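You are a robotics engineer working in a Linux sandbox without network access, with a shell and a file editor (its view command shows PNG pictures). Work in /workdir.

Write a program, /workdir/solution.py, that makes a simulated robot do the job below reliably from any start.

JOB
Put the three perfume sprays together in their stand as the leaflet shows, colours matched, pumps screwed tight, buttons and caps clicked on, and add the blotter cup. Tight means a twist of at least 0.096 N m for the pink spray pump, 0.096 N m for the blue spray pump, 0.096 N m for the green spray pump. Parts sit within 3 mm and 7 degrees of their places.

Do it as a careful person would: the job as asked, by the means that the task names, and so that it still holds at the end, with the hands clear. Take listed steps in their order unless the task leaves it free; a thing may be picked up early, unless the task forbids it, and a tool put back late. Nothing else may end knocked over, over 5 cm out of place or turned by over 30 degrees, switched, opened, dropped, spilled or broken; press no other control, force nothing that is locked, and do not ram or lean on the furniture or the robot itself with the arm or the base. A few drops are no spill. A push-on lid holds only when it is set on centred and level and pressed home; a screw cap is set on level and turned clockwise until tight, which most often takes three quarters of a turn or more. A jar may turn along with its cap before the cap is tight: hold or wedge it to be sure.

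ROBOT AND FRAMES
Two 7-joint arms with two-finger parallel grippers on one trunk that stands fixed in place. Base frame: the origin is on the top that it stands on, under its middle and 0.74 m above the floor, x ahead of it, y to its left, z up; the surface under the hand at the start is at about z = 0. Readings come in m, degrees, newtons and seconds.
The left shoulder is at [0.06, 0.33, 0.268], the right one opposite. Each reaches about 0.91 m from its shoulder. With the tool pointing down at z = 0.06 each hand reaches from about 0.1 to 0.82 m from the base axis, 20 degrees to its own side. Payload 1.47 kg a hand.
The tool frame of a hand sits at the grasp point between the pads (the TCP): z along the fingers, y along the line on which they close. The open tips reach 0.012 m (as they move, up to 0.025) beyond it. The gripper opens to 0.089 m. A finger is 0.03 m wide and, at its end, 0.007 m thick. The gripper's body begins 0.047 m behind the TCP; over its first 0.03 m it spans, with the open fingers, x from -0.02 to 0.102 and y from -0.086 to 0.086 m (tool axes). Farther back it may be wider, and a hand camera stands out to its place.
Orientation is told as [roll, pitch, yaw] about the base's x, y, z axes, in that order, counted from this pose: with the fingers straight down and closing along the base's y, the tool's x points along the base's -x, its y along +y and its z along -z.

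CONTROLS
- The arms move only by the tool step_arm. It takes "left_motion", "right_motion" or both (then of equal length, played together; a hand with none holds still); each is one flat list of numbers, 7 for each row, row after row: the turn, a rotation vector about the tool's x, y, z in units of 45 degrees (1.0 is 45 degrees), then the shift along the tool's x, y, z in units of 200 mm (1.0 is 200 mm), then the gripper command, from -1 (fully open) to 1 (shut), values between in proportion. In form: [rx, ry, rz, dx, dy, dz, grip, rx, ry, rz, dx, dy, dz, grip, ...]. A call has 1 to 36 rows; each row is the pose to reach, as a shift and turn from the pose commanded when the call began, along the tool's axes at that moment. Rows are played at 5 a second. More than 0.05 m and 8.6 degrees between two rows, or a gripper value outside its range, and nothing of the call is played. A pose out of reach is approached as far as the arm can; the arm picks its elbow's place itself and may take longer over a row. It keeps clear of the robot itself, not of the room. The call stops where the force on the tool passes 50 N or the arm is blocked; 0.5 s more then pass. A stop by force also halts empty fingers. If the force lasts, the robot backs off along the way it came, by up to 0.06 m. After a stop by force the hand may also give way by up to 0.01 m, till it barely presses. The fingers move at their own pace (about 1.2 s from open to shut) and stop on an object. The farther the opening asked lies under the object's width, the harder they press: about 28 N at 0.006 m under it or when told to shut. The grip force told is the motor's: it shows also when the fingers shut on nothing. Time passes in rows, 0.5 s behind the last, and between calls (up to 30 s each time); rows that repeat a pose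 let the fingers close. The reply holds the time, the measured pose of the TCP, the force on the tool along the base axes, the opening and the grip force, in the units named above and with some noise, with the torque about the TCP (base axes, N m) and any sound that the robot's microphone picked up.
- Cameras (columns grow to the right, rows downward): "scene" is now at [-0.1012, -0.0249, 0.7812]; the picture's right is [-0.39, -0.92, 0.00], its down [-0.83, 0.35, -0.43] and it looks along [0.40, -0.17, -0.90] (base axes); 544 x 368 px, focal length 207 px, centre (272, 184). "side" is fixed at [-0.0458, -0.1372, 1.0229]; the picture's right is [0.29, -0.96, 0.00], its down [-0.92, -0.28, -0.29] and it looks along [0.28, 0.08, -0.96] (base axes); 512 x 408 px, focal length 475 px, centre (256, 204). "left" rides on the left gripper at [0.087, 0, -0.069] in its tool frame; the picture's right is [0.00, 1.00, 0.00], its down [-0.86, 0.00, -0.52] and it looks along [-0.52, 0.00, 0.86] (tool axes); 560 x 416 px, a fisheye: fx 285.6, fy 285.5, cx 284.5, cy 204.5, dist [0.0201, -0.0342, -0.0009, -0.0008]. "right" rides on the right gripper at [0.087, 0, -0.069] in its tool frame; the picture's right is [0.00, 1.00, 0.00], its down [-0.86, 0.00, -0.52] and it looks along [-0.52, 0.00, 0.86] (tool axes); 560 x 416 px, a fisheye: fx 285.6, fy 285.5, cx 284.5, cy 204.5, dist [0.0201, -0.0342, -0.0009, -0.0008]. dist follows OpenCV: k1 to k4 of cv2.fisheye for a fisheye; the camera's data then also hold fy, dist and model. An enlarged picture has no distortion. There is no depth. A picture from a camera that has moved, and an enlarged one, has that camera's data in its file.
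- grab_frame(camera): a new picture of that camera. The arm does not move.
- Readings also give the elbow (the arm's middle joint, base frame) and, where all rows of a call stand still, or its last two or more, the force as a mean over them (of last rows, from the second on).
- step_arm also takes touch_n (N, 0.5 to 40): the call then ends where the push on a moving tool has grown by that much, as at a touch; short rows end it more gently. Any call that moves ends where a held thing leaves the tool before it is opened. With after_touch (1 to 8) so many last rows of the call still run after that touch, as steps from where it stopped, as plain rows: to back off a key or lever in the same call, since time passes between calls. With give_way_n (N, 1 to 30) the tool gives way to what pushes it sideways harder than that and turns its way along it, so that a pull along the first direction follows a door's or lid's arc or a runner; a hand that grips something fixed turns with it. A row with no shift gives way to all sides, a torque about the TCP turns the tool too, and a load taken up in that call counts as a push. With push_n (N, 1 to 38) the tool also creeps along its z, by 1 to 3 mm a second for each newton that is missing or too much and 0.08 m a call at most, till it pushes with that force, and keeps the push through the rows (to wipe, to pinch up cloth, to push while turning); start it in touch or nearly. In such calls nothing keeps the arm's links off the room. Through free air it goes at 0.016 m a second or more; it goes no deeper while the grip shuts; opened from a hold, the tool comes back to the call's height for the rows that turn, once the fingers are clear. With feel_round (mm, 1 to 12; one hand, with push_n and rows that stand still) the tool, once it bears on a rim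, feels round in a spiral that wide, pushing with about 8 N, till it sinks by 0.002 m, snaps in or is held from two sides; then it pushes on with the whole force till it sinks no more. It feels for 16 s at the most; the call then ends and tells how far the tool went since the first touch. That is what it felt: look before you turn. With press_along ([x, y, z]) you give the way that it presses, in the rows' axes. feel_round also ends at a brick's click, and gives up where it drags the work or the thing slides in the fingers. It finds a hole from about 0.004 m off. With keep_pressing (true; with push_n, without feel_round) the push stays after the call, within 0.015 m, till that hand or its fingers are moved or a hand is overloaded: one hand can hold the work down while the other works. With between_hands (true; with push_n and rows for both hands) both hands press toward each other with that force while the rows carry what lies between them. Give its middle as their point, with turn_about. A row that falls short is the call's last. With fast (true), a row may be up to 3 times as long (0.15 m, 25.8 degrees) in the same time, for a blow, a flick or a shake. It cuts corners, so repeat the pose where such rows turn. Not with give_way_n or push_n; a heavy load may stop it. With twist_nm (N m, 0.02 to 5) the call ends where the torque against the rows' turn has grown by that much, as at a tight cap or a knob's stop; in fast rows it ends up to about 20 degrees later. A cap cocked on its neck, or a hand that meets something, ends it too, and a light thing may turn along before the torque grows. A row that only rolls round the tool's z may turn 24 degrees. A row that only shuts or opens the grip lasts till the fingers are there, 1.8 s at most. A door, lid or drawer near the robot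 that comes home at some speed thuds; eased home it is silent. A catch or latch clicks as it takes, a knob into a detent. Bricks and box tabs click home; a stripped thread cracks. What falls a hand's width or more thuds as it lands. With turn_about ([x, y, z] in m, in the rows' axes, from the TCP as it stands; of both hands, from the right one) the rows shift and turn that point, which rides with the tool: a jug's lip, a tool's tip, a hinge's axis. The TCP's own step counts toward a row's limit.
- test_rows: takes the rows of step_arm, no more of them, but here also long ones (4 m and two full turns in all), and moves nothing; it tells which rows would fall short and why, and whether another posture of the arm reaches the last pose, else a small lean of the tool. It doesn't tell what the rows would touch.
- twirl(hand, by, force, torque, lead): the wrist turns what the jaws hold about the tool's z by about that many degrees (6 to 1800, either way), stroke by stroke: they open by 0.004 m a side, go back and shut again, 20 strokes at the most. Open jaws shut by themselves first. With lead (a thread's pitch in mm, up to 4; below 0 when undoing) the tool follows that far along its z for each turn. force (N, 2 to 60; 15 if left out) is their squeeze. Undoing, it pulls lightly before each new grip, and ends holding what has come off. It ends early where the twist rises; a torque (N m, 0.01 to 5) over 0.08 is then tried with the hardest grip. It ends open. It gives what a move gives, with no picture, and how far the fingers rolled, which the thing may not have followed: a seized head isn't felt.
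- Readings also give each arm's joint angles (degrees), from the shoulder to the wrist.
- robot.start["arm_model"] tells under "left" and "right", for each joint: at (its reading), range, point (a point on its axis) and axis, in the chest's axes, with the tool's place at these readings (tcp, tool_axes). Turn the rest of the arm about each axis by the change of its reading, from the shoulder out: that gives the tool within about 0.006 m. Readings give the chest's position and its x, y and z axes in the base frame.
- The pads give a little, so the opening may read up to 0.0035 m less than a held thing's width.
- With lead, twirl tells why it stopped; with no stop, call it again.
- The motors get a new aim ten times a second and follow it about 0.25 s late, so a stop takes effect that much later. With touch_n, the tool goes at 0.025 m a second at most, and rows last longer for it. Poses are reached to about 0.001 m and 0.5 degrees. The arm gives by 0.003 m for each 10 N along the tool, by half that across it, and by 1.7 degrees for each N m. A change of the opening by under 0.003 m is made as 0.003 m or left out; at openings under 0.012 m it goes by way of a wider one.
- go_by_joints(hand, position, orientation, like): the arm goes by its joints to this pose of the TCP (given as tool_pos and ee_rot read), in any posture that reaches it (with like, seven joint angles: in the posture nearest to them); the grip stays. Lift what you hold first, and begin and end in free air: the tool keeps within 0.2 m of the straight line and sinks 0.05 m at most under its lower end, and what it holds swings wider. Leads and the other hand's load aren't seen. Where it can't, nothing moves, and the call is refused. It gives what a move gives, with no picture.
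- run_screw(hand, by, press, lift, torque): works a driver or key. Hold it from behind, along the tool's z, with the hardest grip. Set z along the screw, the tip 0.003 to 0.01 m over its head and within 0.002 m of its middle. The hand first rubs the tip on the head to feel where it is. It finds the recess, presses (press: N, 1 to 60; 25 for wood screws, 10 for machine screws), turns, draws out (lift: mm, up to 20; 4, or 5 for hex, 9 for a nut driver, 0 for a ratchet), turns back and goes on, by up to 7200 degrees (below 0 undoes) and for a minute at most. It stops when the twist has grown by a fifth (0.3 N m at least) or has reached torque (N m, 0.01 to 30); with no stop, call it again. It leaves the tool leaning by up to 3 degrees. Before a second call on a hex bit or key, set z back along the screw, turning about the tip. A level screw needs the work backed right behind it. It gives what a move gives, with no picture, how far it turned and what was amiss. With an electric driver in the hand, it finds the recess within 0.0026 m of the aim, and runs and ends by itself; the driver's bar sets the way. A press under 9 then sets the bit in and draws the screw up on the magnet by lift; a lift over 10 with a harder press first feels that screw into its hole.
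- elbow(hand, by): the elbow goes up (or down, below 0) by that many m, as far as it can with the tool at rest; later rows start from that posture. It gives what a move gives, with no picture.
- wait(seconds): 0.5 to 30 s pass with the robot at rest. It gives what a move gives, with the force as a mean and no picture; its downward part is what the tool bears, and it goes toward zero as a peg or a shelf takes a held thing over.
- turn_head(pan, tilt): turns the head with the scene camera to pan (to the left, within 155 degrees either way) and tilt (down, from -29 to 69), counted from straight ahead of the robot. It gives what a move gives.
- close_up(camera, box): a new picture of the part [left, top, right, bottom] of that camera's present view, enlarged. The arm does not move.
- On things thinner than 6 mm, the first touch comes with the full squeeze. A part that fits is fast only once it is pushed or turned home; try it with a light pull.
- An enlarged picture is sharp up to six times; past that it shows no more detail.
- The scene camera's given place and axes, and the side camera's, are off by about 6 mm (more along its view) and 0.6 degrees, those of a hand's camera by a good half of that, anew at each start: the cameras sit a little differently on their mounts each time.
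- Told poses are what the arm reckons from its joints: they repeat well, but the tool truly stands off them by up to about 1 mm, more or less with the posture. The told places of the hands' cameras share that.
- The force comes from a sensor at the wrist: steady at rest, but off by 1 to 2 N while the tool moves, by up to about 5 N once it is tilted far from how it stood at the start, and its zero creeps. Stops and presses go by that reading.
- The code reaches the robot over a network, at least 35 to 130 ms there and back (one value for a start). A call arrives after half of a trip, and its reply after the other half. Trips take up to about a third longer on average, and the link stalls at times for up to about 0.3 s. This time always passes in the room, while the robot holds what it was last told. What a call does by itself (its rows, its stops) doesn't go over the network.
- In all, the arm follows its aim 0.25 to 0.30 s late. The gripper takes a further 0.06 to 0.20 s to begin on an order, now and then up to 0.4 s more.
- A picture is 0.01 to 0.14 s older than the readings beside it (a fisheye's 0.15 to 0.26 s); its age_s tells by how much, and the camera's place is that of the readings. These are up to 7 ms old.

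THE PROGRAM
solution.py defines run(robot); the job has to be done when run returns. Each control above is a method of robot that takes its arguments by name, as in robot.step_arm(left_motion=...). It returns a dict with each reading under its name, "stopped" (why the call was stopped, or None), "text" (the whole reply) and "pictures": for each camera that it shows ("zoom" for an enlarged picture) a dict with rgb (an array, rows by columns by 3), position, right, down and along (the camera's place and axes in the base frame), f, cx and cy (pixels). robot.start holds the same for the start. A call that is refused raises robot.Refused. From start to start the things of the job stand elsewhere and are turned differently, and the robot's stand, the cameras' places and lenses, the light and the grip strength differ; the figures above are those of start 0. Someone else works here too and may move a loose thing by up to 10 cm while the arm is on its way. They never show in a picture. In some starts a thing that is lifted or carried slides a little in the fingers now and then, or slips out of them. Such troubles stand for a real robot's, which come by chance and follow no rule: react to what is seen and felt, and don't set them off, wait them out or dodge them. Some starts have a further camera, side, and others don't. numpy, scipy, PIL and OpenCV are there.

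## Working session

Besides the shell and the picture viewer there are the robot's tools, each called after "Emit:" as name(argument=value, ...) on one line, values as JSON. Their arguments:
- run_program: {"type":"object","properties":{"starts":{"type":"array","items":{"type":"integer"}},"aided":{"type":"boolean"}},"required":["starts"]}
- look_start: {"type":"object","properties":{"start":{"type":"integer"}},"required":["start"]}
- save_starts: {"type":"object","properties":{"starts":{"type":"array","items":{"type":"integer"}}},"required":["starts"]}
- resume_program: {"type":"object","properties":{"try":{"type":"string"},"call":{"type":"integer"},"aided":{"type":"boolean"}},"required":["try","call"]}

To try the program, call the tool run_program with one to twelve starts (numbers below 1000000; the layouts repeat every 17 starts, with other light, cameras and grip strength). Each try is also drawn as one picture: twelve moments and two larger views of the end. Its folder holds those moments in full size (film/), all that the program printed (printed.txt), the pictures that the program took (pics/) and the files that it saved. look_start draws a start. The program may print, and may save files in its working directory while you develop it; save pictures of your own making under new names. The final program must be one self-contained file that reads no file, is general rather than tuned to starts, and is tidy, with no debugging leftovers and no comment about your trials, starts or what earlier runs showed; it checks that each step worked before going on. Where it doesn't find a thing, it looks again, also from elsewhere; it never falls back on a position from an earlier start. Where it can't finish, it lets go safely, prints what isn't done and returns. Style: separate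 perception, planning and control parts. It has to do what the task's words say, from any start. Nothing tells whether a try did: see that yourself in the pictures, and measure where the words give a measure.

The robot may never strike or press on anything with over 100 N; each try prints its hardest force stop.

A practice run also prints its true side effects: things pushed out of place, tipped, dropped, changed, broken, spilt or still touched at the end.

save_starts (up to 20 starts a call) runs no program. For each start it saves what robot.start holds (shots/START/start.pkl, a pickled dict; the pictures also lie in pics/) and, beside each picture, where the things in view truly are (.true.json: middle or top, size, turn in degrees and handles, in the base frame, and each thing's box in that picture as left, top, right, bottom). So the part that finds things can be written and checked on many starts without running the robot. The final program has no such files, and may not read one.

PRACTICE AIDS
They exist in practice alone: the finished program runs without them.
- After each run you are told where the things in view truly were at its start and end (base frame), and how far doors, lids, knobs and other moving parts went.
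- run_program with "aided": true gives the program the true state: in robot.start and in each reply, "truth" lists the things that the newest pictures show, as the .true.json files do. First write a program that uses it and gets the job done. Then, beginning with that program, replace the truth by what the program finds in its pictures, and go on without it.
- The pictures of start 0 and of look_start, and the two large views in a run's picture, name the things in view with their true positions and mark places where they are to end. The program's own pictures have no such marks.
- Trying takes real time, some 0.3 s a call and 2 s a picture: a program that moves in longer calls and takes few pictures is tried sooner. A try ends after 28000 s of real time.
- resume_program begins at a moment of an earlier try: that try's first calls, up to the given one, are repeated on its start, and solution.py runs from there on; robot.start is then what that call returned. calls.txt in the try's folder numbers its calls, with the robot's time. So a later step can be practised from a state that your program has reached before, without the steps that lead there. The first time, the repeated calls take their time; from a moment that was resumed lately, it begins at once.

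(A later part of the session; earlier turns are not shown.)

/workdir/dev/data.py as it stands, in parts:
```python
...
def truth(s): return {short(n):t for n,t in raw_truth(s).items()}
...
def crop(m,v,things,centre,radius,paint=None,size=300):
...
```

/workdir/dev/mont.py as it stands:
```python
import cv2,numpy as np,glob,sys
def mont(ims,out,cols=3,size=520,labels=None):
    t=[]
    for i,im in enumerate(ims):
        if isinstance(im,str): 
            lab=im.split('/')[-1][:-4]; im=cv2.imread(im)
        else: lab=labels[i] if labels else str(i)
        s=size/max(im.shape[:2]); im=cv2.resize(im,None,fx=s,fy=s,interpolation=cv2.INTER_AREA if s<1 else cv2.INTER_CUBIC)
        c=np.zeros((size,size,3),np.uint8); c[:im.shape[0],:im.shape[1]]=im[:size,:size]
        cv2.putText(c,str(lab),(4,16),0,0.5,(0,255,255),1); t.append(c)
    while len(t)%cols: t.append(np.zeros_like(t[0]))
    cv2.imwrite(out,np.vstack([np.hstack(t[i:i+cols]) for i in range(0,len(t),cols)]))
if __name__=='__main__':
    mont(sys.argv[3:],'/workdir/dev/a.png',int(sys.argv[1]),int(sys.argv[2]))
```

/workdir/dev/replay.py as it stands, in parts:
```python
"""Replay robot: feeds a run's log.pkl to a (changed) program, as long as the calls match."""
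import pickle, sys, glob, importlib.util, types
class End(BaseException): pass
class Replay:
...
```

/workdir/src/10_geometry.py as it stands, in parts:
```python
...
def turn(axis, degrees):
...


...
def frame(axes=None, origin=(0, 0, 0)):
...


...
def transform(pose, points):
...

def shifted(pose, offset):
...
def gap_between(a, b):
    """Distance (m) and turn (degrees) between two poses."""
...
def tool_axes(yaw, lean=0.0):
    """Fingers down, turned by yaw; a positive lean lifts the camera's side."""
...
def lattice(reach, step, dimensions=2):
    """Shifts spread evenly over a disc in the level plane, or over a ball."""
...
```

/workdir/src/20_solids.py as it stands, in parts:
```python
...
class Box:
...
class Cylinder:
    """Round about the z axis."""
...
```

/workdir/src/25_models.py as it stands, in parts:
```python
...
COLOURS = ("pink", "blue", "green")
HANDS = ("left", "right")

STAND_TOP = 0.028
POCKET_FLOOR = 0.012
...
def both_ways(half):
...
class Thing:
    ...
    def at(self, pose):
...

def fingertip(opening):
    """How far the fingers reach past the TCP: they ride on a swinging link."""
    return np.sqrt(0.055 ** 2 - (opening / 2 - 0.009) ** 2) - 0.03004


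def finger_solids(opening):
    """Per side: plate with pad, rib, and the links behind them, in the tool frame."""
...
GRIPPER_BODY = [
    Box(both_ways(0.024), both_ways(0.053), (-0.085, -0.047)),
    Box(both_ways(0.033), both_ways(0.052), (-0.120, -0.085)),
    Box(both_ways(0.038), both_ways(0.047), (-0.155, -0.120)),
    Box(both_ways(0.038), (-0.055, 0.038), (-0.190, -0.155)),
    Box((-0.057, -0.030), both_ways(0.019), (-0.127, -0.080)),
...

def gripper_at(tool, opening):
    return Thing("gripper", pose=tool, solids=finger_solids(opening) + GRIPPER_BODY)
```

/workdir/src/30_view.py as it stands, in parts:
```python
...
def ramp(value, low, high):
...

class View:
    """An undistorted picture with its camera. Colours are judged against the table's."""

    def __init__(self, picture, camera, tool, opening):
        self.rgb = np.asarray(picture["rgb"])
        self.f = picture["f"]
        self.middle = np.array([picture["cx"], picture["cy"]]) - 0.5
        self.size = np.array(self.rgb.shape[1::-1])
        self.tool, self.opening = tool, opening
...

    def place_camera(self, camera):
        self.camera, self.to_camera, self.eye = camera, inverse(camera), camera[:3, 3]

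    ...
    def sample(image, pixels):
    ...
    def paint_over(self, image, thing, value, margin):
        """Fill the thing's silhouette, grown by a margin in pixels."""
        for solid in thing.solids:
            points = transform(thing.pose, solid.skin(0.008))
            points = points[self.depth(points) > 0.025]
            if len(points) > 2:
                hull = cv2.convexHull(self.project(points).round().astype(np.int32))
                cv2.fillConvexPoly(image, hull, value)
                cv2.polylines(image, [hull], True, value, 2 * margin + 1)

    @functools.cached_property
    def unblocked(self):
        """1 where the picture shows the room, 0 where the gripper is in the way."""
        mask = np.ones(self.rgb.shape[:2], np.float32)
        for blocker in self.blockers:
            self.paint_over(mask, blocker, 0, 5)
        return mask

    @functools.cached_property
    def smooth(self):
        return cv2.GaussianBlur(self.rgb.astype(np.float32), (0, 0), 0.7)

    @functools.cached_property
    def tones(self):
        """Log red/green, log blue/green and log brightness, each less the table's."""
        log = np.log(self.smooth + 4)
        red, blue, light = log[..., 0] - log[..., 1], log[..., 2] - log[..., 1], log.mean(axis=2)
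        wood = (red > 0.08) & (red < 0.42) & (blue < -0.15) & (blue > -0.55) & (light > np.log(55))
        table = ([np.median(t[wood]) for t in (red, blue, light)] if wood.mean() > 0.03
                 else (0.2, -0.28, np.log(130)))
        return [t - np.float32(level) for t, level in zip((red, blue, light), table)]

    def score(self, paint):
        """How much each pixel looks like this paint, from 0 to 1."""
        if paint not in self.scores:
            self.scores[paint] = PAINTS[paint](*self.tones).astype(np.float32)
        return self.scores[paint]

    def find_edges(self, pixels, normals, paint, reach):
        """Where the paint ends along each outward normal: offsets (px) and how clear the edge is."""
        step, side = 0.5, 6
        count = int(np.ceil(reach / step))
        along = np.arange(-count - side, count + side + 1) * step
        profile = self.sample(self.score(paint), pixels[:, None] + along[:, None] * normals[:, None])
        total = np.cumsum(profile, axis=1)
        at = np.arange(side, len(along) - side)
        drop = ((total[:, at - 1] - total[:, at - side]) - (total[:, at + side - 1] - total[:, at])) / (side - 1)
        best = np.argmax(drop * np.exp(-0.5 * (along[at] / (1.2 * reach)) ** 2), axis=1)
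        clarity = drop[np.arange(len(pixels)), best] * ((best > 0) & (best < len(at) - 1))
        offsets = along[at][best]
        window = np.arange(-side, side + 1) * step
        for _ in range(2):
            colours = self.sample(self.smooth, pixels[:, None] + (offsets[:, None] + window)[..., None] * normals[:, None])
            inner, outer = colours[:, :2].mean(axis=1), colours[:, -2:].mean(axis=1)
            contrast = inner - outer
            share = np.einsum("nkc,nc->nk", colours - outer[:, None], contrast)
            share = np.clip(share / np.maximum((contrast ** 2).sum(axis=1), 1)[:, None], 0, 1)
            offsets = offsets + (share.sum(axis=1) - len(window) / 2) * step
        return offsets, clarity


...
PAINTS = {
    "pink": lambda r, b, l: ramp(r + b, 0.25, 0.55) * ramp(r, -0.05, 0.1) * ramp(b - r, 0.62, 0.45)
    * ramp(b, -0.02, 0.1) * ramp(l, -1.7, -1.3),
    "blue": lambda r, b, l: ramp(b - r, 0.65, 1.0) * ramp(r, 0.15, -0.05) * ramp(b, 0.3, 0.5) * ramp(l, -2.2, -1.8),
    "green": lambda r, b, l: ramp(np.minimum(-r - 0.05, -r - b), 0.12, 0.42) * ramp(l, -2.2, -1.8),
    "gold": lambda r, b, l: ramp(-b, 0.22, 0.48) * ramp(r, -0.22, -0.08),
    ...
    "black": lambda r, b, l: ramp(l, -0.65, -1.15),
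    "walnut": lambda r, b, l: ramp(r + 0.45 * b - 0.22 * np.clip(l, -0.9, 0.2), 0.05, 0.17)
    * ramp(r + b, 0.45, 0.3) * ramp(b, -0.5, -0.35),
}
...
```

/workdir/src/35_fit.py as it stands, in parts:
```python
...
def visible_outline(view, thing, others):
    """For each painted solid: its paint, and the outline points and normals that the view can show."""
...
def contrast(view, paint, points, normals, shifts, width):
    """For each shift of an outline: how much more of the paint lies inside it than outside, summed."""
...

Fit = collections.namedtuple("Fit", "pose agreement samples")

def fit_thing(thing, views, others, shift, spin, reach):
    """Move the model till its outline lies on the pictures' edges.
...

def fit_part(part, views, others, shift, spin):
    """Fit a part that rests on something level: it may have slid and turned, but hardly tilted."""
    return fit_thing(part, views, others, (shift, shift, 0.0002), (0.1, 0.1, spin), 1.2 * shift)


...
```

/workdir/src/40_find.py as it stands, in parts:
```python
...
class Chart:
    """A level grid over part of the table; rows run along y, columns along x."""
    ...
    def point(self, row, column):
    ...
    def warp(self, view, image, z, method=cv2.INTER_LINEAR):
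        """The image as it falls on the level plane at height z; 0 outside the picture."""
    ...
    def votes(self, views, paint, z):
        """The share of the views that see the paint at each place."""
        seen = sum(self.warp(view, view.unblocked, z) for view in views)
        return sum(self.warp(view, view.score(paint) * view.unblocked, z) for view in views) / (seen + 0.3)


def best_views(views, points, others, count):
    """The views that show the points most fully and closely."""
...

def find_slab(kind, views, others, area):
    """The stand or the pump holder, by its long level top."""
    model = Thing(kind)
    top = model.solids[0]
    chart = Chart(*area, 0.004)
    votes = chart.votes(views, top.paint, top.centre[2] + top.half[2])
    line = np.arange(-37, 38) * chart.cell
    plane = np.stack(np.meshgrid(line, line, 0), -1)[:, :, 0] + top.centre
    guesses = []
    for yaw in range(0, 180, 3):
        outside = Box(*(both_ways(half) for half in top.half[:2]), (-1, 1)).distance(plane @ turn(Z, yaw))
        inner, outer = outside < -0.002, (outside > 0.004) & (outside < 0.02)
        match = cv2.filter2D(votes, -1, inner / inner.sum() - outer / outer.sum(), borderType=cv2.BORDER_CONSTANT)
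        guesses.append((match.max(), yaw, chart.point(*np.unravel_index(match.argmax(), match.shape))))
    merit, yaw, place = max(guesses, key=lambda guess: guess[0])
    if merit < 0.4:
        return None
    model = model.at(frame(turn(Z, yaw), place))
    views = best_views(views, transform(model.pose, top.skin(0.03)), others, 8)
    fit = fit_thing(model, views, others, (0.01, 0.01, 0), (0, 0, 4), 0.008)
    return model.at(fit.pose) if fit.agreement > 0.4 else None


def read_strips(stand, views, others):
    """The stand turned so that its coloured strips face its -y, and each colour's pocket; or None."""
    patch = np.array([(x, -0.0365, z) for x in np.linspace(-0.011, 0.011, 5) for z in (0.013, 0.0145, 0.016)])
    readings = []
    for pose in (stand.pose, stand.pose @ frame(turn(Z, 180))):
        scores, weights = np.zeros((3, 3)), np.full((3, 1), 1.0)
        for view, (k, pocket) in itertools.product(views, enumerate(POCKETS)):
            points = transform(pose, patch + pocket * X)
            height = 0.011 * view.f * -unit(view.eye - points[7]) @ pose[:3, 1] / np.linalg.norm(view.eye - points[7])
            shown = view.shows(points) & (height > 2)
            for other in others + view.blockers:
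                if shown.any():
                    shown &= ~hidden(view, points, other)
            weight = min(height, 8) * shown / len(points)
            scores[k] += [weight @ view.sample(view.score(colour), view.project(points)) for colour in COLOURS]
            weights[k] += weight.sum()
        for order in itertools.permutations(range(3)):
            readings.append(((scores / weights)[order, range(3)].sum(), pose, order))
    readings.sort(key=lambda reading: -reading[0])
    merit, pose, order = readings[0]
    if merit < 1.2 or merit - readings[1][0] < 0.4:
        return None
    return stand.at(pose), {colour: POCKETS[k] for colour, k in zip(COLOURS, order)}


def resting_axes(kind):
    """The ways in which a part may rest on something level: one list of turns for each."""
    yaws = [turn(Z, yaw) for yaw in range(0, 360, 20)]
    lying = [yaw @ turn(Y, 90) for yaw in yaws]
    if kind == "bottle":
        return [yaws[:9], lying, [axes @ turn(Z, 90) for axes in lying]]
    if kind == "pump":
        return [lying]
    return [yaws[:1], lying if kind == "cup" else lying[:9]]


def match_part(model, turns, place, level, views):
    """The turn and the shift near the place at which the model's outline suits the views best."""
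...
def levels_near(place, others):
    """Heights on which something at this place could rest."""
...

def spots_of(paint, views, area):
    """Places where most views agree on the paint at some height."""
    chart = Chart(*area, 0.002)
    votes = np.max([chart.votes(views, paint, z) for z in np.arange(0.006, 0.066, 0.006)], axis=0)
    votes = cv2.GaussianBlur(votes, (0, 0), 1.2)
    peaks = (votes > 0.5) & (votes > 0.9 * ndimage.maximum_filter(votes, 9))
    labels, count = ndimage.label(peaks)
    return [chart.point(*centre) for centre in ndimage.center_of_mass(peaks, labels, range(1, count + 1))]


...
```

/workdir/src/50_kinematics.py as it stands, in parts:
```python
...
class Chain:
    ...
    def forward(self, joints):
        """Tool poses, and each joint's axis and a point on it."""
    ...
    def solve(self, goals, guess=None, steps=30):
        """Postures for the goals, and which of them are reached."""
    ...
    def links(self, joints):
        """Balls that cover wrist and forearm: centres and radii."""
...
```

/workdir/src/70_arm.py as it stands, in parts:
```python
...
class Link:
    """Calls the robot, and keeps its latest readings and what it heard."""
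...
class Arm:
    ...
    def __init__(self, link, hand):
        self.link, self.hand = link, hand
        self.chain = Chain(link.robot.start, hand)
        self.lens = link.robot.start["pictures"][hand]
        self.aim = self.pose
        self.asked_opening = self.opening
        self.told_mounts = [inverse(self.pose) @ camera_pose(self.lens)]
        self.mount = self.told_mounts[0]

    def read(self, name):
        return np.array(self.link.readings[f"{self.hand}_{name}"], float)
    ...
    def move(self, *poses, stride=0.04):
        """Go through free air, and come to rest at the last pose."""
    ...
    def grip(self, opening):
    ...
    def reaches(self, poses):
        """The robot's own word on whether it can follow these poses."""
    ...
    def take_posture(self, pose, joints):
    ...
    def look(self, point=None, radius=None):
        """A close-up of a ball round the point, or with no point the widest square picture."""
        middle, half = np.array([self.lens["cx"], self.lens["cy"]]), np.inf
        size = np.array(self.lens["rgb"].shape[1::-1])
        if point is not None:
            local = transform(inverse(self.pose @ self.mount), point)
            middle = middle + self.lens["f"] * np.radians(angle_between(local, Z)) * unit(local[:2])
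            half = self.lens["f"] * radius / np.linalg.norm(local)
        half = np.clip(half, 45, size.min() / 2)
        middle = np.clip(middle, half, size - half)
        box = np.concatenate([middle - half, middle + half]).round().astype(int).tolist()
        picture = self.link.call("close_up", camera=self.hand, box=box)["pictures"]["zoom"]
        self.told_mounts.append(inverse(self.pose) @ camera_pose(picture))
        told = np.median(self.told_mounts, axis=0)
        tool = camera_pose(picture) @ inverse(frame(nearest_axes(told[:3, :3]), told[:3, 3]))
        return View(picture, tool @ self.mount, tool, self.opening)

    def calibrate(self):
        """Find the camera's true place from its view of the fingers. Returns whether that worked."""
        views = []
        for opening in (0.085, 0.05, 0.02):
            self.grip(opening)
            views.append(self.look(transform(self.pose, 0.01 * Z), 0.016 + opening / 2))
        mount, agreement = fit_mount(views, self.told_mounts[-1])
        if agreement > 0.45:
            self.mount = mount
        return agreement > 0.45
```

View /workdir/dev/a.png

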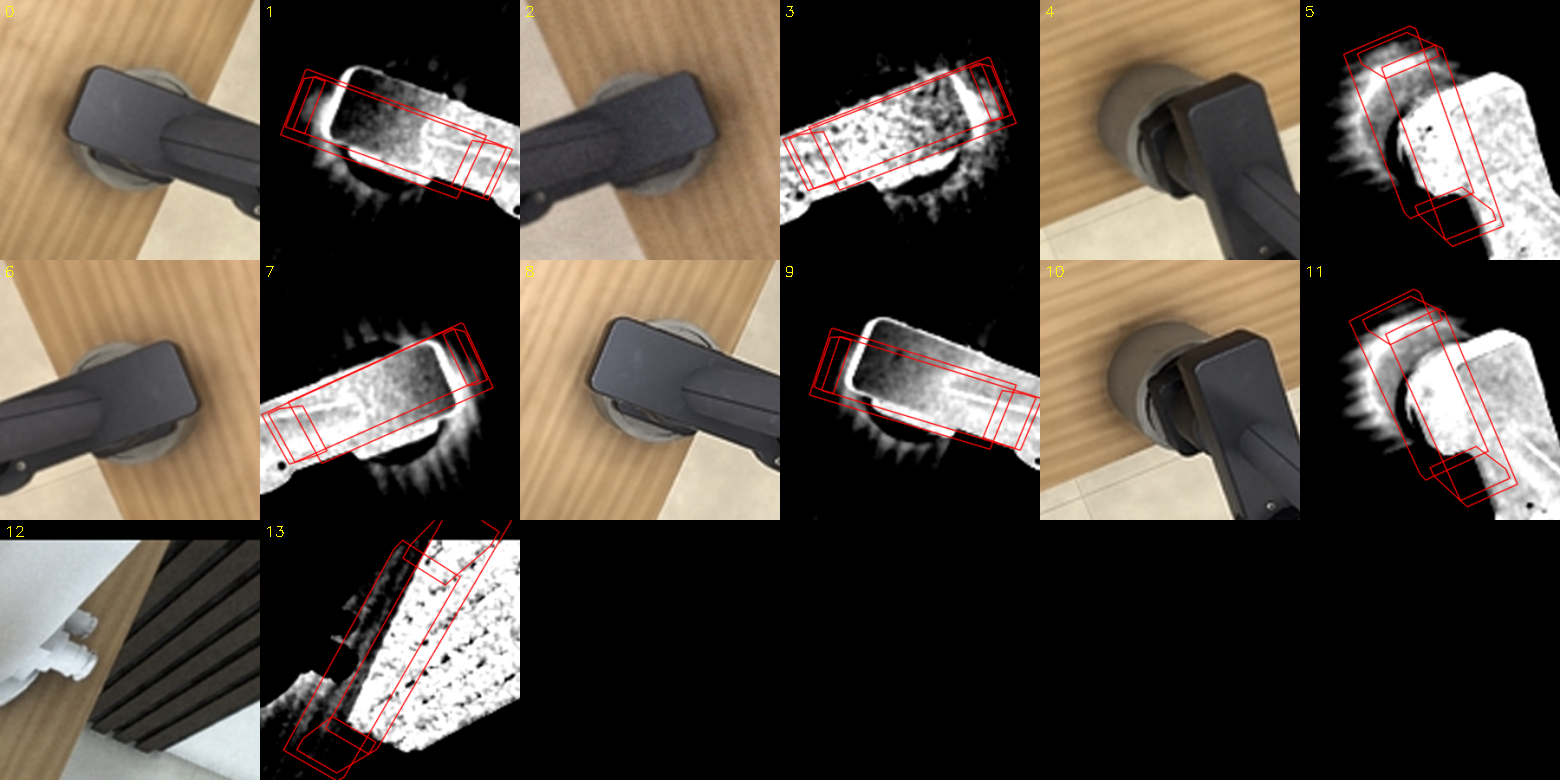

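```bash
cd /workdir && python3 - <<'E'
p='/workdir/src/30_view.py'; s=open(p).read()
a=s.index('class View:'); b=s.index('    def place_camera')
s=s[:a]+'''def log_tones(rgb):
    """Log red/green, log blue/green and log brightness."""
    log = np.log(rgb.astype(np.float32) + 4)
    return log[..., 0] - log[..., 1], log[..., 2] - log[..., 1], log.mean(axis=2)


def table_tone(rgb, usual):
    """The tones of the wooden table in a picture. With the camera's usual ones known, it is told apart more sharply."""
    (red, blue, light), spread = (usual, (0.07, 0.09)) if usual else ((0.25, -0.35, np.log(130)), (0.17, 0.2))
    tones = log_tones(rgb[::4, ::4])
    wood = (np.abs(tones[0] - red) < spread[0]) & (np.abs(tones[1] - blue) < spread[1]) & (tones[2] > np.log(55))
    return [float(np.median(tone[wood])) for tone in tones] if wood.mean() > 0.03 else [red, blue, light]


class View:
    """An undistorted picture with its camera. Colours are judged against the table's."""

    def __init__(self, picture, camera, tool, opening, usual_tone=None):
        self.rgb = np.asarray(picture["rgb"])
        self.f = picture["f"]
        self.middle = np.array([picture["cx"], picture["cy"]]) - 0.5
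        self.size = np.array(self.rgb.shape[1::-1])
        self.table = table_tone(self.rgb, usual_tone)
        self.tool, self.opening = tool, opening
        self.blockers = [gripper_at(tool, opening)]
        self.place_camera(camera)

'''+s[b:]
a=s.index('    @functools.cached_property\n    def unblocked'); b=s.index('    def find_edges')
s=s[:a]+'''    @functools.cached_property
    def unblocked(self):
        """1 where the picture shows the room, 0 where the gripper is in the way."""
        mask = np.ones(self.rgb.shape[:2], np.uint8)
        for blocker in self.blockers:
            self.paint_over(mask, blocker, 0, 5)
        return mask

    @functools.lru_cache(maxsize=20)
    def smooth(self):
        return cv2.GaussianBlur(self.rgb.astype(np.float32), (0, 0), 0.7)

    @functools.lru_cache(maxsize=20)
    def tones(self):
        return [tone - np.float32(level) for tone, level in zip(log_tones(self.smooth()), self.table)]

    @functools.lru_cache(maxsize=80)
    def score(self, paint):
        """How much each pixel looks like this paint, from 0 to 1."""
        return PAINTS[paint](*self.tones()).astype(np.float32)

'''+s[b:]
s=s.replace("self.sample(self.smooth, pixels","self.sample(self.smooth(), pixels")
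s=s.replace('''    * ramp(r + b, 0.45, 0.3) * ramp(b, -0.5, -0.35),''','''    * ramp(r + b, 0.45, 0.3) * ramp(b, -0.5, -0.35) * ramp(r, -0.08, -0.02),''')
open(p,'w').write(s)

p='/workdir/src/25_models.py'; s=open(p).read()
s=s.replace('''def gripper_at(''','''def robot_fixtures(shoulders):
    """The camera mast and the arms' bases."""
    mast = [Cylinder(0.05, (0, 0.045)), Box((-0.09, 0.066), both_ways(0.028), (0.045, 0.093)),
            Box((-0.09, 0.025), both_ways(0.028), (0.093, 0.5))]
    base = [Cylinder(0.066, (0, 0.16)), Cylinder(0.085, (0.16, 0.33))]
    return [Thing("mast", pose=frame(), solids=mast)] + [
        Thing("base", pose=frame(origin=shoulder * (1, 1, 0)), solids=base) for shoulder in shoulders]


def gripper_at(''')
s=s.replace('''STAND_TOP = 0.028''','''WORK_AREA = ((-0.08, -0.75), (0.72, 0.85))
TALLEST = 0.29

STAND_TOP = 0.028''')
s=s.replace('''def fingertip(''','''def kit_parts():
    """The loose parts, in the leaflet's order."""
    return [Thing(kind, colour) for kind in ("bottle", "pump", "button", "cap") for colour in COLOURS] + [Thing("cup")]


def fingertip(''')
open(p,'w').write(s)

p='/workdir/src/40_find.py'; s=open(p).read()
s=s.replace('''sum(self.warp(view, view.unblocked, z) for view in views)''','''sum(self.warp(view, view.unblocked.astype(np.float32), z) for view in views)''')
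a=s.index('def find_slab'); b=s.index('def read_strips')
s=s[:a]+'''def find_slab(kind, views, others):
    """The stand or the pump holder, roughly, by its long level top; or None."""
    model = Thing(kind)
    top = model.solids[0]
    chart = Chart(*WORK_AREA, 0.004)
    votes = chart.votes(views, top.paint, top.centre[2] + top.half[2])
    line = np.arange(-40, 41) * chart.cell
    plane = np.stack(np.meshgrid(line, line, 0), -1)[:, :, 0]
    yaws, matches = range(0, 180, 3), []
    for yaw in yaws:
        outside = Box(*(both_ways(half) for half in top.half[:2]), (-1, 1)).distance(plane @ turn(Z, yaw))
        inner, outer = outside < -0.002, (outside > 0.008) & (outside < 0.028)
        matches.append(cv2.filter2D(votes, -1, inner / inner.sum() - outer / outer.sum(), borderType=cv2.BORDER_CONSTANT))
    merits, best_yaws = np.max(matches, axis=0), np.argmax(matches, axis=0)
    peaks = np.argwhere((merits == ndimage.maximum_filter(merits, 31)) & (merits > max(0.2, 0.5 * merits.max())))
    fits = []
    for row, column in peaks:
        guess = model.at(frame(turn(Z, yaws[best_yaws[row, column]]), chart.point(row, column)))
        fits.append(fit_slab(guess, best_views(views, transform(guess.pose, top.skin(0.03)), others, 8), others, 0.008))
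    fit = max(fits, key=lambda fit: fit.agreement, default=None)
    return model.at(fit.pose) if fit and fit.agreement > 0.35 else None


'''+s[b:]
s=s.replace("        return [lying]\n","        return [lying[:9], lying[9:]]\n")
a=s.index('def spots_of')
s=s[:a]+'''def spots_of(paint, views, area, known):
    """Places where most views agree on the paint at some height, apart from the known things."""
    chart = Chart(*area, 0.002)
    heights = np.arange(0.006, 0.066, 0.006)
    layers = np.array([cv2.GaussianBlur(chart.votes(views, paint, z), (0, 0), 1.2) for z in heights])
    votes = layers.max(axis=0)
    peaks = (votes > 0.4) & (votes > 0.9 * ndimage.maximum_filter(votes, 9))
    labels, count = ndimage.label(peaks)
    places = [chart.point(*centre) for centre in ndimage.center_of_mass(peaks, labels, range(1, count + 1))]
    return [place for place in places if not any(
        any(solid.paint == paint for solid in thing.solids) and thing.distance(place + np.outer(heights, Z)).min() < 0.003
        for thing in known)]


def sight_parts(models, place, views, others):
    """How well each of the models, all of one paint, explains what the views show at the place."""
    guesses = [(*match_part(model, turns, place, level, views[:3]), model)
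               for model in models for turns in resting_axes(model.kind) for level in levels_near(place, others)]
    sightings = []
    for merit, pose, model in sorted(guesses, key=lambda guess: -guess[0])[:4]:
        if merit > 0.1:
            fit = fit_part(model.at(pose), views, others, 0.005, 12)
            sightings.append((fit.agreement * ramp(fit.samples, 0, 40), model.at(fit.pose)))
    return sightings


def choose_parts(sightings, others):
    """The best sighting of each part, such that no two share a place."""
    found = []
    for agreement, part in sorted(sightings, key=lambda sighting: -sighting[0]):
        core = transform(part.pose, part.solids[0].centre)
        if agreement > 0.45 and not any(other.name == part.name or (other.kind != "stand" and other.distance(core) < 0.003)
                                        for other in found + others):
            found.append(part)
    return found
'''
open(p,'w').write(s)

p='/workdir/src/35_fit.py'; s=open(p).read()
s=s.replace('''def fit_part(''','''def fit_slab(slab, views, others, shift):
    return fit_thing(slab, views, others, (shift, shift, 0.0002), (0, 0, np.degrees(shift / 0.1)), 1.2 * shift)


def fit_part(''')
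open(p,'w').write(s)

p='/workdir/src/70_arm.py'; s=open(p).read()
s=s.replace("        self.mount = self.told_mounts[0]\n","        self.mount = self.told_mounts[0]\n        self.table_tone = None\n")
s=s.replace("return View(picture, tool @ self.mount, tool, self.opening)","return View(picture, tool @ self.mount, tool, self.opening, self.table_tone)")
s=s.replace('''        views = []
        for opening in (0.085''','''        self.table_tone = self.table_tone or self.look().table
        views = []
        for opening in (0.085''')
s=s.replace('''        if agreement > 0.45:
            self.mount = mount
        return agreement > 0.45''','''        self.grip(0.0)
        if agreement > 0.4:
            self.mount = mount
        return agreement > 0.4''')
open(p,'w').write(s)
E
cat > src/45_world.py <<'E'


# ----------------------------------------------------------------------------
# Perception: what is known of the table
# ----------------------------------------------------------------------------

class Clutter:
    """Everything that has no model, as a height map and the distances to it."""

    LEVELS = np.concatenate([np.arange(0, 0.04, 0.004), np.arange(0.04, 0.1, 0.01), np.arange(0.1, 0.45, 0.019)])
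    CHART = Chart(*WORK_AREA, 0.003)

    def __init__(self, heights=None):
        self.heights = np.full(self.CHART.size[::-1], TALLEST) if heights is None else heights
        beside = [cv2.distanceTransform((self.heights < max(z, 0.001)).astype(np.uint8), cv2.DIST_L2, cv2.DIST_MASK_PRECISE)
                  for z in self.LEVELS]
        beside = np.clip((np.array(beside) - 0.5) * self.CHART.cell, -0.001, 0.2) ** 2
        self.distances = np.sqrt([(beside[:k + 1] + np.float32((z - self.LEVELS[:k + 1, None, None]) ** 2)).min(axis=0)
                                  for k, z in enumerate(self.LEVELS)])

    @classmethod
    def carve(cls, views, known):
        """Whatever no view can see the table through, the known things aside, counts as taken."""
        foreign, labels = 255, []
        for view in views:
            label = np.where(view.score("table") > 0.5, 1, foreign).astype(np.uint8)
            for thing in sorted(known, key=lambda thing: transform(thing.pose, thing.vertices)[:, 2].max()):
                top = transform(thing.pose, thing.vertices)[:, 2].max()
                view.paint_over(label, thing, 2 + int(np.searchsorted(cls.LEVELS, top)),
                                int(1.5 + 0.003 * view.f / np.linalg.norm(view.eye - thing.centre)))
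            labels.append(np.where(view.score("table") > 0.5, 1, label) * view.unblocked)
        heights = np.zeros(cls.CHART.size[::-1])
        standing = np.ones(heights.shape, bool)
        for k, z in list(enumerate(cls.LEVELS))[1:]:
            seen = np.array([cls.CHART.warp(view, label, z, cv2.INTER_NEAREST) for view, label in zip(views, labels)])
            free, taken = ((seen > 0) & (seen <= k + 1)).sum(axis=0), (seen == foreign).sum(axis=0)
            if k == 1:
                standing = (taken > 3 * free + 0.3 * ((seen > 1).sum(axis=0) - taken)) | (seen == 0).all(axis=0)
                standing = ndimage.binary_opening(standing, np.ones((2, 2)))
            else:
                standing &= taken >= 6 * free
            heights[standing] = min(cls.LEVELS[k + 1], TALLEST)
            if z > TALLEST:
                break
        return cls(heights)

    def distance(self, points):
        cells = (points[..., :2] - self.CHART.low) / self.CHART.cell
        levels = np.interp(points[..., 2], self.LEVELS, np.arange(len(self.LEVELS)))
        return ndimage.map_coordinates(self.distances, [levels, cells[..., 1], cells[..., 0]], order=1, mode="nearest")


class World:
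    def __init__(self, shoulders):
        self.fixtures = robot_fixtures(shoulders)
        self.things = {}
        self.pockets = {}
        self.clutter = Clutter()

    def __getitem__(self, name):
        return self.things[name]

    def __contains__(self, name):
        return name in self.things

    def put(self, thing):
        self.things[thing.name] = thing
        return thing

    def forget(self, name):
        self.things.pop(name, None)

    def others(self, *names):
        return [thing for thing in self.things.values() if thing.name not in names] + self.fixtures

    def clearance(self, points, ignored=(), reach=0.03):
        """Each point's distance to the nearest obstacle but the table, exact up to the reach."""
        distances = self.clutter.distance(points)
        low, high = points.reshape(-1, 3).min(axis=0), points.reshape(-1, 3).max(axis=0)
        for thing in self.others(*ignored):
            centre = thing.centre
            if np.linalg.norm(centre - np.clip(centre, low, high)) < thing.radius + reach:
                near = ((points - centre) ** 2).sum(axis=-1) < (thing.radius + reach) ** 2
                distances[near] = np.minimum(distances[near], thing.distance(points[near]))
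        return distances
E
cat > src/55_route.py <<'E'


# ----------------------------------------------------------------------------
# Planning: clearance and routes
# ----------------------------------------------------------------------------

CRUISE = 0.36
STATIONS = ((-70, 0.26), (-42, 0.40), (-25, 0.24), (-15, 0.46), (20, 0.42), (30, 0.24), (70, 0.3))


def station_pose(chain, azimuth, radius):
    """A place to look from. The azimuth counts outward, away from the other arm."""
    azimuth *= np.sign(chain.shoulder[1])
    return frame(tool_axes(azimuth + 180, 20), chain.shoulder * (1, 1, 0) + turn(Z, azimuth) @ (radius, 0, CRUISE))


def carried(poses, points):
    """The points, given in a moving frame, at each of its poses."""
    poses = np.asarray(poses)
    return points @ poses[:, :3, :3].swapaxes(1, 2) + poses[:, None, :3, 3]


@functools.lru_cache(maxsize=None)
def finger_skin(*openings):
    """Points on the fingers, the closer together the nearer the tips."""
    return np.vstack([solid.skin(0.004 if k < 4 else 0.009)
                      for opening in openings for k, solid in enumerate(finger_solids(opening))])


BODY_SKIN = np.vstack([solid.skin(0.014) for solid in GRIPPER_BODY])


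def body_clearance(world, tools, ignored=()):
    """For each tool pose, the room round the gripper's body and camera, less an allowance."""
    points = carried(tools, BODY_SKIN)
    return np.minimum(world.clearance(points, ignored), points[..., 2]).min(axis=1) - 0.004


def link_clearance(world, chain, joints, ignored=()):
    """For each posture, the room round wrist and forearm, less an allowance."""
    centres, radii = chain.links(joints)
    return (np.minimum(world.clearance(centres, ignored, 0.1), centres[..., 2]) - radii).min(axis=1) - 0.008


def plan_route(world, chain, joints, start, goal, opening, held=None):
    """Poses that lead up, across and down to the goal, and the posture there.

    held is the thing in the hand, placed in the tool's frame.
    """
    ignored = (held.name,) if held else ()
    load = [transform(held.pose, solid.skin(0.01)) for solid in held.solids] if held else []
    skin = np.vstack([finger_skin(round(opening, 2))[::3]] + load)
    lowest = max(start[2, 3], goal[2, 3])
    for height in np.append(np.arange(lowest, CRUISE, 0.03), max(CRUISE, lowest)):
        ends = [shifted(pose, (height - pose[2, 3]) * Z) for pose in (start, goal)]
        (first, last), _ = chain.solve(ends, [joints, chain.solve([goal])[0][0]])
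        shares = np.linspace(0, 1, 2 + int(np.abs(last - first).max() / 0.1))[:, None]
        postures = first + shares * (last - first)
        across = chain.forward(postures)[0]
        across[:, 2, 3] = height
        across[[0, -1]] = ends
        points = carried(across, skin)
        room = np.min([np.minimum(world.clearance(points, ignored), points[..., 2]).min(axis=1),
                       body_clearance(world, across, ignored), link_clearance(world, chain, postures, ignored)], axis=0)
        if room.min() > 0.018 or (room.min() > 0.006 and room.min() >= min(room[0], room[-1]) - 0.001):
            break
    return list(across) + [goal], last
E
cat > src/75_crew.py <<'E'


# ----------------------------------------------------------------------------
# Control: moving about and looking for things
# ----------------------------------------------------------------------------

class Crew:
    """Both arms and what they know of the table. One arm works while the other waits aside."""

    def __init__(self, robot):
        self.link = Link(robot)
        self.arms = {hand: Arm(self.link, hand) for hand in HANDS}
        self.world = World([arm.chain.shoulder for arm in self.arms.values()])
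        self.held = {}

    def route(self, arm, goal):
        return plan_route(self.world, arm.chain, arm.joints, arm.aim, goal, arm.opening, self.held.get(arm.hand))

    def travel(self, arm, goal):
        """Take the hand to the goal over everything that stands between."""
        poses, posture = self.route(arm, goal)
        if not arm.reaches(poses):
            high = [shifted(pose, (max(CRUISE, pose[2, 3]) - pose[2, 3]) * Z) for pose in (arm.aim, goal)]
            arm.move(high[0])
            arm.take_posture(high[1], arm.chain.solve(high[1:], [posture])[0][0])
            poses = [goal]
        arm.move(*poses)

    def park(self, arm):
        aside = station_pose(arm.chain, *STATIONS[-1])
        if gap_between(arm.pose, aside)[0] > 0.02:
            self.travel(arm, aside)

    def make_way_for(self, arm):
        for other in self.arms.values():
            if other is not arm:
                self.park(other)

    def prepare(self):
        """Raise both hands, and find out how their cameras sit."""
        for arm in self.arms.values():
            arm.move(shifted(arm.pose, (CRUISE - arm.pose[2, 3]) * Z))
        for arm in self.arms.values():
            self.make_way_for(arm)
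            for station in STATIONS[:3]:
                self.travel(arm, station_pose(arm.chain, *station))
                if arm.calibrate():
                    break

    def sweep(self, stops):
        """A wide view from each (arm, pose)."""
        views = []
        for arm, pose in stops:
            self.make_way_for(arm)
            self.travel(arm, pose)
            if arm.opening > 0.005:
                arm.grip(0.0)
            views.append(arm.look())
        return views

    def zoom(self, stops, views, targets):
        """Go back to the stops that showed each (points, count) best. Returns each target's close-ups."""
        chosen = [best_views(views, points, self.world.others(), count) for points, count in targets]
        close_ups = [[] for _ in targets]
        for (arm, pose), view in reversed(list(zip(stops, views))):
            wanted = [k for k, best in enumerate(chosen) if view in best]
            if wanted:
                self.make_way_for(arm)
                self.travel(arm, pose)
            for k in wanted:
                close_ups[k].append(arm.look(targets[k][0].mean(axis=0), 0.075))
        return close_ups

    def survey(self, wanted, stops, area):
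        """Look for the wanted parts, and for stand and holder while they are not known. Returns the views."""
        world, views = self.world, self.sweep(stops)
        slabs = [] if world.pockets else [find_slab(kind, views, world.fixtures) for kind in ("stand", "holder")]
        slabs = [world.put(slab) for slab in slabs if slab]
        spots = [(paint, place) for paint in dict.fromkeys(part.solids[0].paint for part in wanted)
                 for place in spots_of(paint, views, area, world.others())]
        ball = lattice(0.012, 0.012, 3) + 0.02 * Z
        targets = [(place + ball, 4) for _, place in spots]
        targets += [(transform(slab.pose, [(x * along, y * 0.039, 0.014) for along in (0.03, 0.06, 0.09)]), 3)
                    for slab in slabs for x in (-1, 1) for y in (-1, 1)]
        close_ups = self.zoom(stops, views, targets)
        for k, slab in enumerate(slabs):
            near = sum(close_ups[len(spots) + 4 * k:][:4], [])
            slab = world.put(slab.at(fit_slab(slab, near, world.others(), 0.003).pose))
            reading = slab.kind == "stand" and read_strips(slab, near, world.others())
            if reading:
                world.put(reading[0])
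                world.pockets = reading[1]
        sightings = [sighting for (paint, place), near in zip(spots, close_ups) if len(near) > 1
                     for sighting in sight_parts([part for part in wanted if part.solids[0].paint == paint],
                                                 place, near, world.others())]
        for part in choose_parts(sightings, world.others()):
            world.put(part)
        return views + sum(close_ups, [])

    def all_stations(self, turned=0):
        """Every station of both arms; turned (degrees) gives other ones."""
        return [(arm, station_pose(arm.chain, azimuth + turned * (azimuth < 60), radius))
                for arm in reversed(self.arms.values()) for azimuth, radius in STATIONS]
E
cat > dev/survey1.py <<'E'

def run(robot):
    crew = Crew(robot); crew.prepare()
    views = crew.survey(kit_parts(), crew.all_stations(), WORK_AREA)
    crew.world.clutter = Clutter.carve(views, crew.world.others())
    print(len(views), len(crew.world.things), crew.world.pockets)
    global CREW, VIEWS
    CREW, VIEWS = crew, views
E
python3 dev/build.py dev/survey1.py
cat > dev/t6.py <<'E'
import sys,time; sys.path.insert(0,'/workdir/dev')
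from data import *
m=load(); ims=[]
for s in map(int,sys.argv[1:]):
    V=views(m,s); T=truth(s); fx=m.robot_fixtures([np.array([.06,.33,0]),np.array([.06,-.33,0])])
    t0=time.time(); out=[]; known=[]
    for k in ('stand','holder'):
        x=m.find_slab(k,V,fx); out.append(x and ((x.centre-T[k]['centre'])*1000).round(1)); known+=[x] if x else []
    n=sum(len(m.spots_of(p,V,m.WORK_AREA,[])) for p in m.COLOURS+('gold',))
    print(s,out,n,round(time.time()-t0,1),flush=True)
E
export OMP_NUM_THREADS=1; (python3 dev/t6.py 17 18 19 20 21 22 23 24 25 > /tmp/a.txt 2>&1 &  python3 dev/t6.py 26 27 28 29 30 31 32 33 > /tmp/b.txt 2>&1; wait); cat /tmp/a.txt /tmp/b.txt
```

```text
17 [array([-0.8,  0.4, -0. ]), None] 60 4.6
18 [array([-0.3,  0.8, -0.3]), None] 52 4.0
19 [array([-1.4, -0.3,  0. ]), array([-1.6,  0.4,  0.4])] 53 4.4
20 [array([-0.8,  0.5, -0.1]), None] 64 4.5
21 [array([-0.3,  0.5,  0.1]), None] 58 3.8
22 [array([-0.2, -0.6, -0. ]), array([-0.5, -0.7,  0.4])] 66 4.4
23 [array([ 0.1,  0.9, -0.2]), None] 63 4.3
24 [array([-1.5,  1.1, -0.3]), None] 50 4.3
25 [array([ 0.1,  0. , -0.2]), None] 48 3.4
26 [array([-0. ,  0.5, -0.2]), None] 62 4.5
27 [array([-1.1,  0.8, -0.1]), array([ 0. ,  0.2, -0.2])] 73 4.2
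28 [array([ 0., -0., -0.]), None] 61 4.1
29 [array([-1.4,  0.5, -0.2]), None] 66 4.0
30 [array([-0.8,  1.5, -0.4]), array([-1.4,  1.4, -0.8])] 57 4.2
31 [array([-1.1,  0.1,  0.1]), None] 62 4.3
32 [array([-1.2, -0.1, -0.9]), array([-1.6,  0. , -0.4])] 62 4.4
33 [array([-1.7,  0.9,  0.1]), None] 59 4.5
```

```bash
cd /workdir && cat > dev/t5.py <<'E'
import sys,time; sys.path.insert(0,'/workdir/dev')
from data import *
m=load(); ims=[]; fx=m.robot_fixtures([np.array([.06,.33,0]),np.array([.06,-.33,0])])
ft=m.fit_thing
def f(model,views,*a):
    r=ft(model,views,*a); print('  fit',round(r.agreement,2),(model.centre*1000).round(),(model.at(r.pose).centre*1000).round()); 
    if abs(model.centre[0]-.3)<.1 and abs(model.centre[1]+.2)<.15:
      for v in views[:3]: ims.extend([crop(m,v,[],model.centre,.11),crop(m,v,[model.at(r.pose)],model.centre,.11,'walnut')])
    return r
m.fit_thing=f
for s in (17,20,24):
    print(s,truth(s).get('holder',{}).get('centre')); m.find_slab('holder',views(m,s),fx)
V=views(m,27)
for p in m.COLOURS+('gold',): print(p,[tuple((q[:2]*100).round().astype(int).tolist()) for q in m.spots_of(p,V,m.WORK_AREA,[])])
mont(ims,'/workdir/dev/a.png',6,260)
E
python3 dev/t5.py
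```

```text
17 [0.328, -0.25, 0.025]
  fit 0.07 [ 408. -430.   25.] [ 411. -427.   25.]
  fit 0.07 [  24. -250.   25.] [  22. -251.   25.]
  fit 0.14 [ 328. -234.   25.] [ 335. -231.   25.]
  fit 0.1 [320. 642.  25.] [321. 643.  25.]
  fit 0.08 [132. 646.  25.] [127. 644.  25.]
20 [0.32, -0.19, 0.025]
  fit 0.05 [ 408. -386.   25.] [ 407. -378.   25.]
  fit 0.13 [  16. -262.   25.] [  19. -263.   25.]
  fit 0.22 [ 320. -178.   25.] [ 322. -175.   25.]
  fit 0.18 [132. 686.  25.] [123. 689.  25.]
  fit 0.16 [320. 686.  25.] [317. 691.  25.]
24 [0.32, -0.29, 0.025]
  fit 0.05 [ 408. -478.   25.] [ 413. -473.   25.]
  fit 0.14 [ 320. -266.   25.] [ 324. -270.   25.]
  fit 0.1 [  32. -238.   25.] [  34. -237.   25.]
  fit 0.05 [ 48. 238.  25.] [ 54. 237.  25.]
  fit 0.07 [140. 602.  25.] [143. 591.  25.]
  fit 0.11 [316. 602.  25.] [319. 602.  25.]
pink [(53, -71), (52, -68), (30, -61), (31, -61), (29, -61), (32, -61), (31, -61), (31, -59), (31, -57), (22, -45), (23, -43), (52, -19), (12, -7), (41, 4), (18, 24), (16, 28), (16, 30), (30, 50), (15, 50), (21, 53), (29, 56), (13, 56), (22, 58), (32, 57), (29, 58), (12, 58), (14, 58), (15, 59), (17, 59), (20, 60), (23, 60), (22, 62), (20, 64), (23, 67), (17, 67), (15, 67), (48, 81), (49, 83), (51, 83), (51, 83), (51, 84), (52, 84), (53, 85)]
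blue [(24, -53), (21, -23), (52, -22), (41, -19), (37, 11), (15, 12)]
green [(53, -65), (53, -65), (37, -60), (37, -57), (36, -55), (35, -27), (52, -24), (26, -22), (53, -14), (14, -2), (38, 19)]
gold [(53, -66), (45, -57), (45, -57), (44, -56), (44, -55), (30, -54), (37, -54), (31, -53), (37, -52), (31, -51), (37, -51), (30, -49), (15, -19)]
```

View /workdir/dev/a.png

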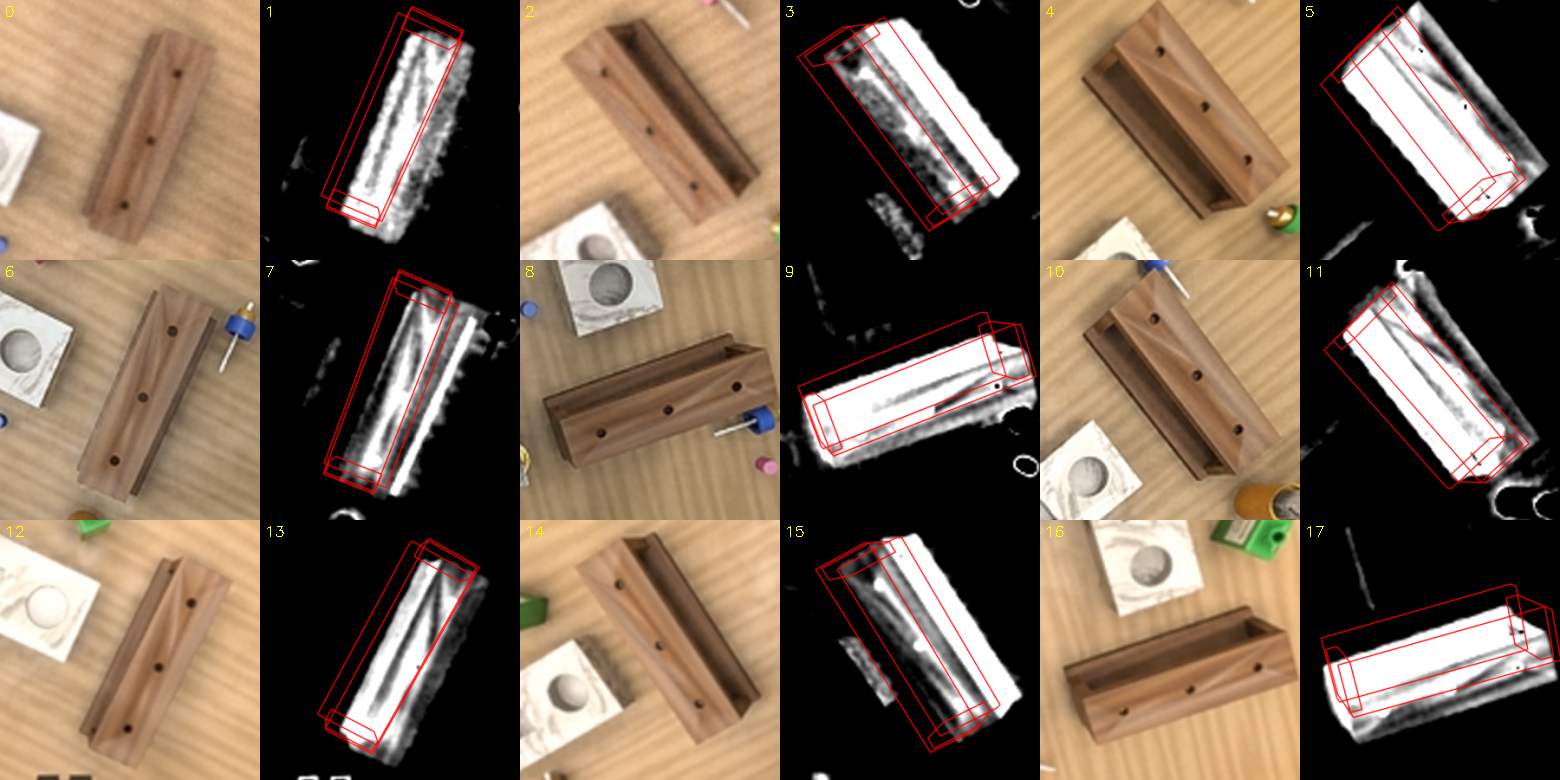

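```bash
cd /workdir && python3 - <<'E'
p='/workdir/src/30_view.py'; s=open(p).read()
s=s.replace("np.clip(l, -0.9, 0.2), 0.05, 0.17)","np.clip(l, -0.5, 0.2), 0.04, 0.12)")
open(p,'w').write(s)
p='/workdir/src/35_fit.py'; s=open(p).read()
s=s.replace('''Fit = collections''','''def slide_to_outline(thing, views, others, reach):
    """The thing shifted over the table, in coarse steps, to where its outline suits the views best."""
    shifts = lattice(reach, 0.003)
    merits = sum(contrast(view, paint, points, normals, shifts, 0.003)
                 for view in views for paint, points, normals in visible_outline(view, thing, others))
    return thing.at(shifted(thing.pose, shifts[np.argmax(merits - np.linalg.norm(shifts, axis=1))]))


Fit = collections''')
open(p,'w').write(s)
p='/workdir/src/40_find.py'; s=open(p).read()
s=s.replace('''        fits.append(fit_slab(guess, best_views(views, transform(guess.pose, top.skin(0.03)), others, 8), others, 0.008))
''','''        near = best_views(views, transform(guess.pose, top.skin(0.03)), others, 8)
        fits.append(fit_slab(slide_to_outline(guess, near, others, 0.03), near, others, 0.006))
''')
s=s.replace("fit.agreement > 0.35 else","fit.agreement > 0.3 else")
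a=s.index('def spots_of'); b=s.index('def sight_parts')
s=s[:a]+'''def find_spots(paints, views, area, known):
    """(paint, place) wherever most views agree on a paint above the table, apart from the known things."""
    chart = Chart(*area, 0.002)
    heights = np.arange(0.006, 0.066, 0.006)
    table = cv2.GaussianBlur(chart.votes(views, "table", 0), (0, 0), 10)
    spots = []
    for paint in paints:
        votes = np.max([cv2.GaussianBlur(chart.votes(views, paint, z), (0, 0), 1.2) for z in heights], axis=0)
        peaks = (votes > 0.4) & (votes > 0.85 * ndimage.maximum_filter(votes, 17))
        labels, count = ndimage.label(ndimage.binary_dilation(peaks, iterations=2))
        for row, column in ndimage.center_of_mass(peaks, labels, range(1, count + 1)):
            place = chart.point(row, column)
            near = [thing for thing in known if thing.distance(place + np.outer(heights, Z)).min() < 0.003]
            on_table = table[int(row), int(column)] > 0.2 or any(thing.kind in ("stand", "holder") for thing in near)
            if on_table and not any(solid.paint == paint for thing in near for solid in thing.solids):
                spots.append((paint, place))
    return spots


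'''+s[b:]
open(p,'w').write(s)
p='/workdir/src/75_crew.py'; s=open(p).read()
s=s.replace('''        spots = [(paint, place) for paint in dict.fromkeys(part.solids[0].paint for part in wanted)
                 for place in spots_of(paint, views, area, world.others())]
''','''        spots = find_spots(sorted({part.solids[0].paint for part in wanted}), views, area, world.others())
''')
open(p,'w').write(s)
p='/workdir/dev/t6.py'; s=open(p).read()
s=s.replace("n=sum(len(m.spots_of(p,V,m.WORK_AREA,[])) for p in m.COLOURS+('gold',))","""sp=m.find_spots(m.COLOURS+('gold',),V,m.WORK_AREA,known); n=len(sp)
    for p in m.kit_parts():
        d=min(np.linalg.norm((q-T[p.name]['centre'])[:2]) for c,q in sp if c==p.solids[0].paint)
        if d>(.013 if p.kind=='pump' else .006): out.append((p.name,round(d*1000)))""")
open(p,'w').write(s)
E
export OMP_NUM_THREADS=1; (python3 dev/t6.py 17 18 19 20 21 22 23 24 25 > /tmp/a.txt 2>&1 &  python3 dev/t6.py 26 27 28 29 30 31 32 33 > /tmp/b.txt 2>&1; wait); cat /tmp/a.txt /tmp/b.txt
```

```text
17 [array([-0.8,  0.4, -0. ]), array([-0.8,  0.5,  0.3])] 24 4.6
Traceback (most recent call last):
  File "/workdir/dev/t6.py", line 8, in <module>
    x=m.find_slab(k,V,fx); out.append(x and ((x.centre-T[k]['centre'])*1000).round(1)); known+=[x] if x else []
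                                                       ~^^^
KeyError: 'holder'
26 [array([-0. ,  0.5, -0.2]), array([ 0.1,  0. , -0.4])] 24 4.9
27 [array([-1.1,  0.8, -0.1]), array([ 0. ,  0.2, -0.2])] 26 3.9
28 [array([ 0., -0., -0.]), array([-0.2, -0.2, -0.5])] 22 4.0
29 [array([-1.4,  0.5, -0.2]), array([-0.6,  1.1,  0.1])] 26 3.7
30 [array([-0.8,  1.5, -0.4]), array([-1.2,  1.1, -0.6]), ('cup', 8)] 21 3.9
31 [array([-1.1,  0.1,  0.1]), array([-1.2,  0.8, -0.5])] 26 4.1
32 [array([-1.2, -0.1, -0.9]), array([-1.7, -0. , -0.3])] 26 4.0
Traceback (most recent call last):
  File "/workdir/dev/t6.py", line 8, in <module>
    x=m.find_slab(k,V,fx); out.append(x and ((x.centre-T[k]['centre'])*1000).round(1)); known+=[x] if x else []
                                                       ~^^^
KeyError: 'holder'
```

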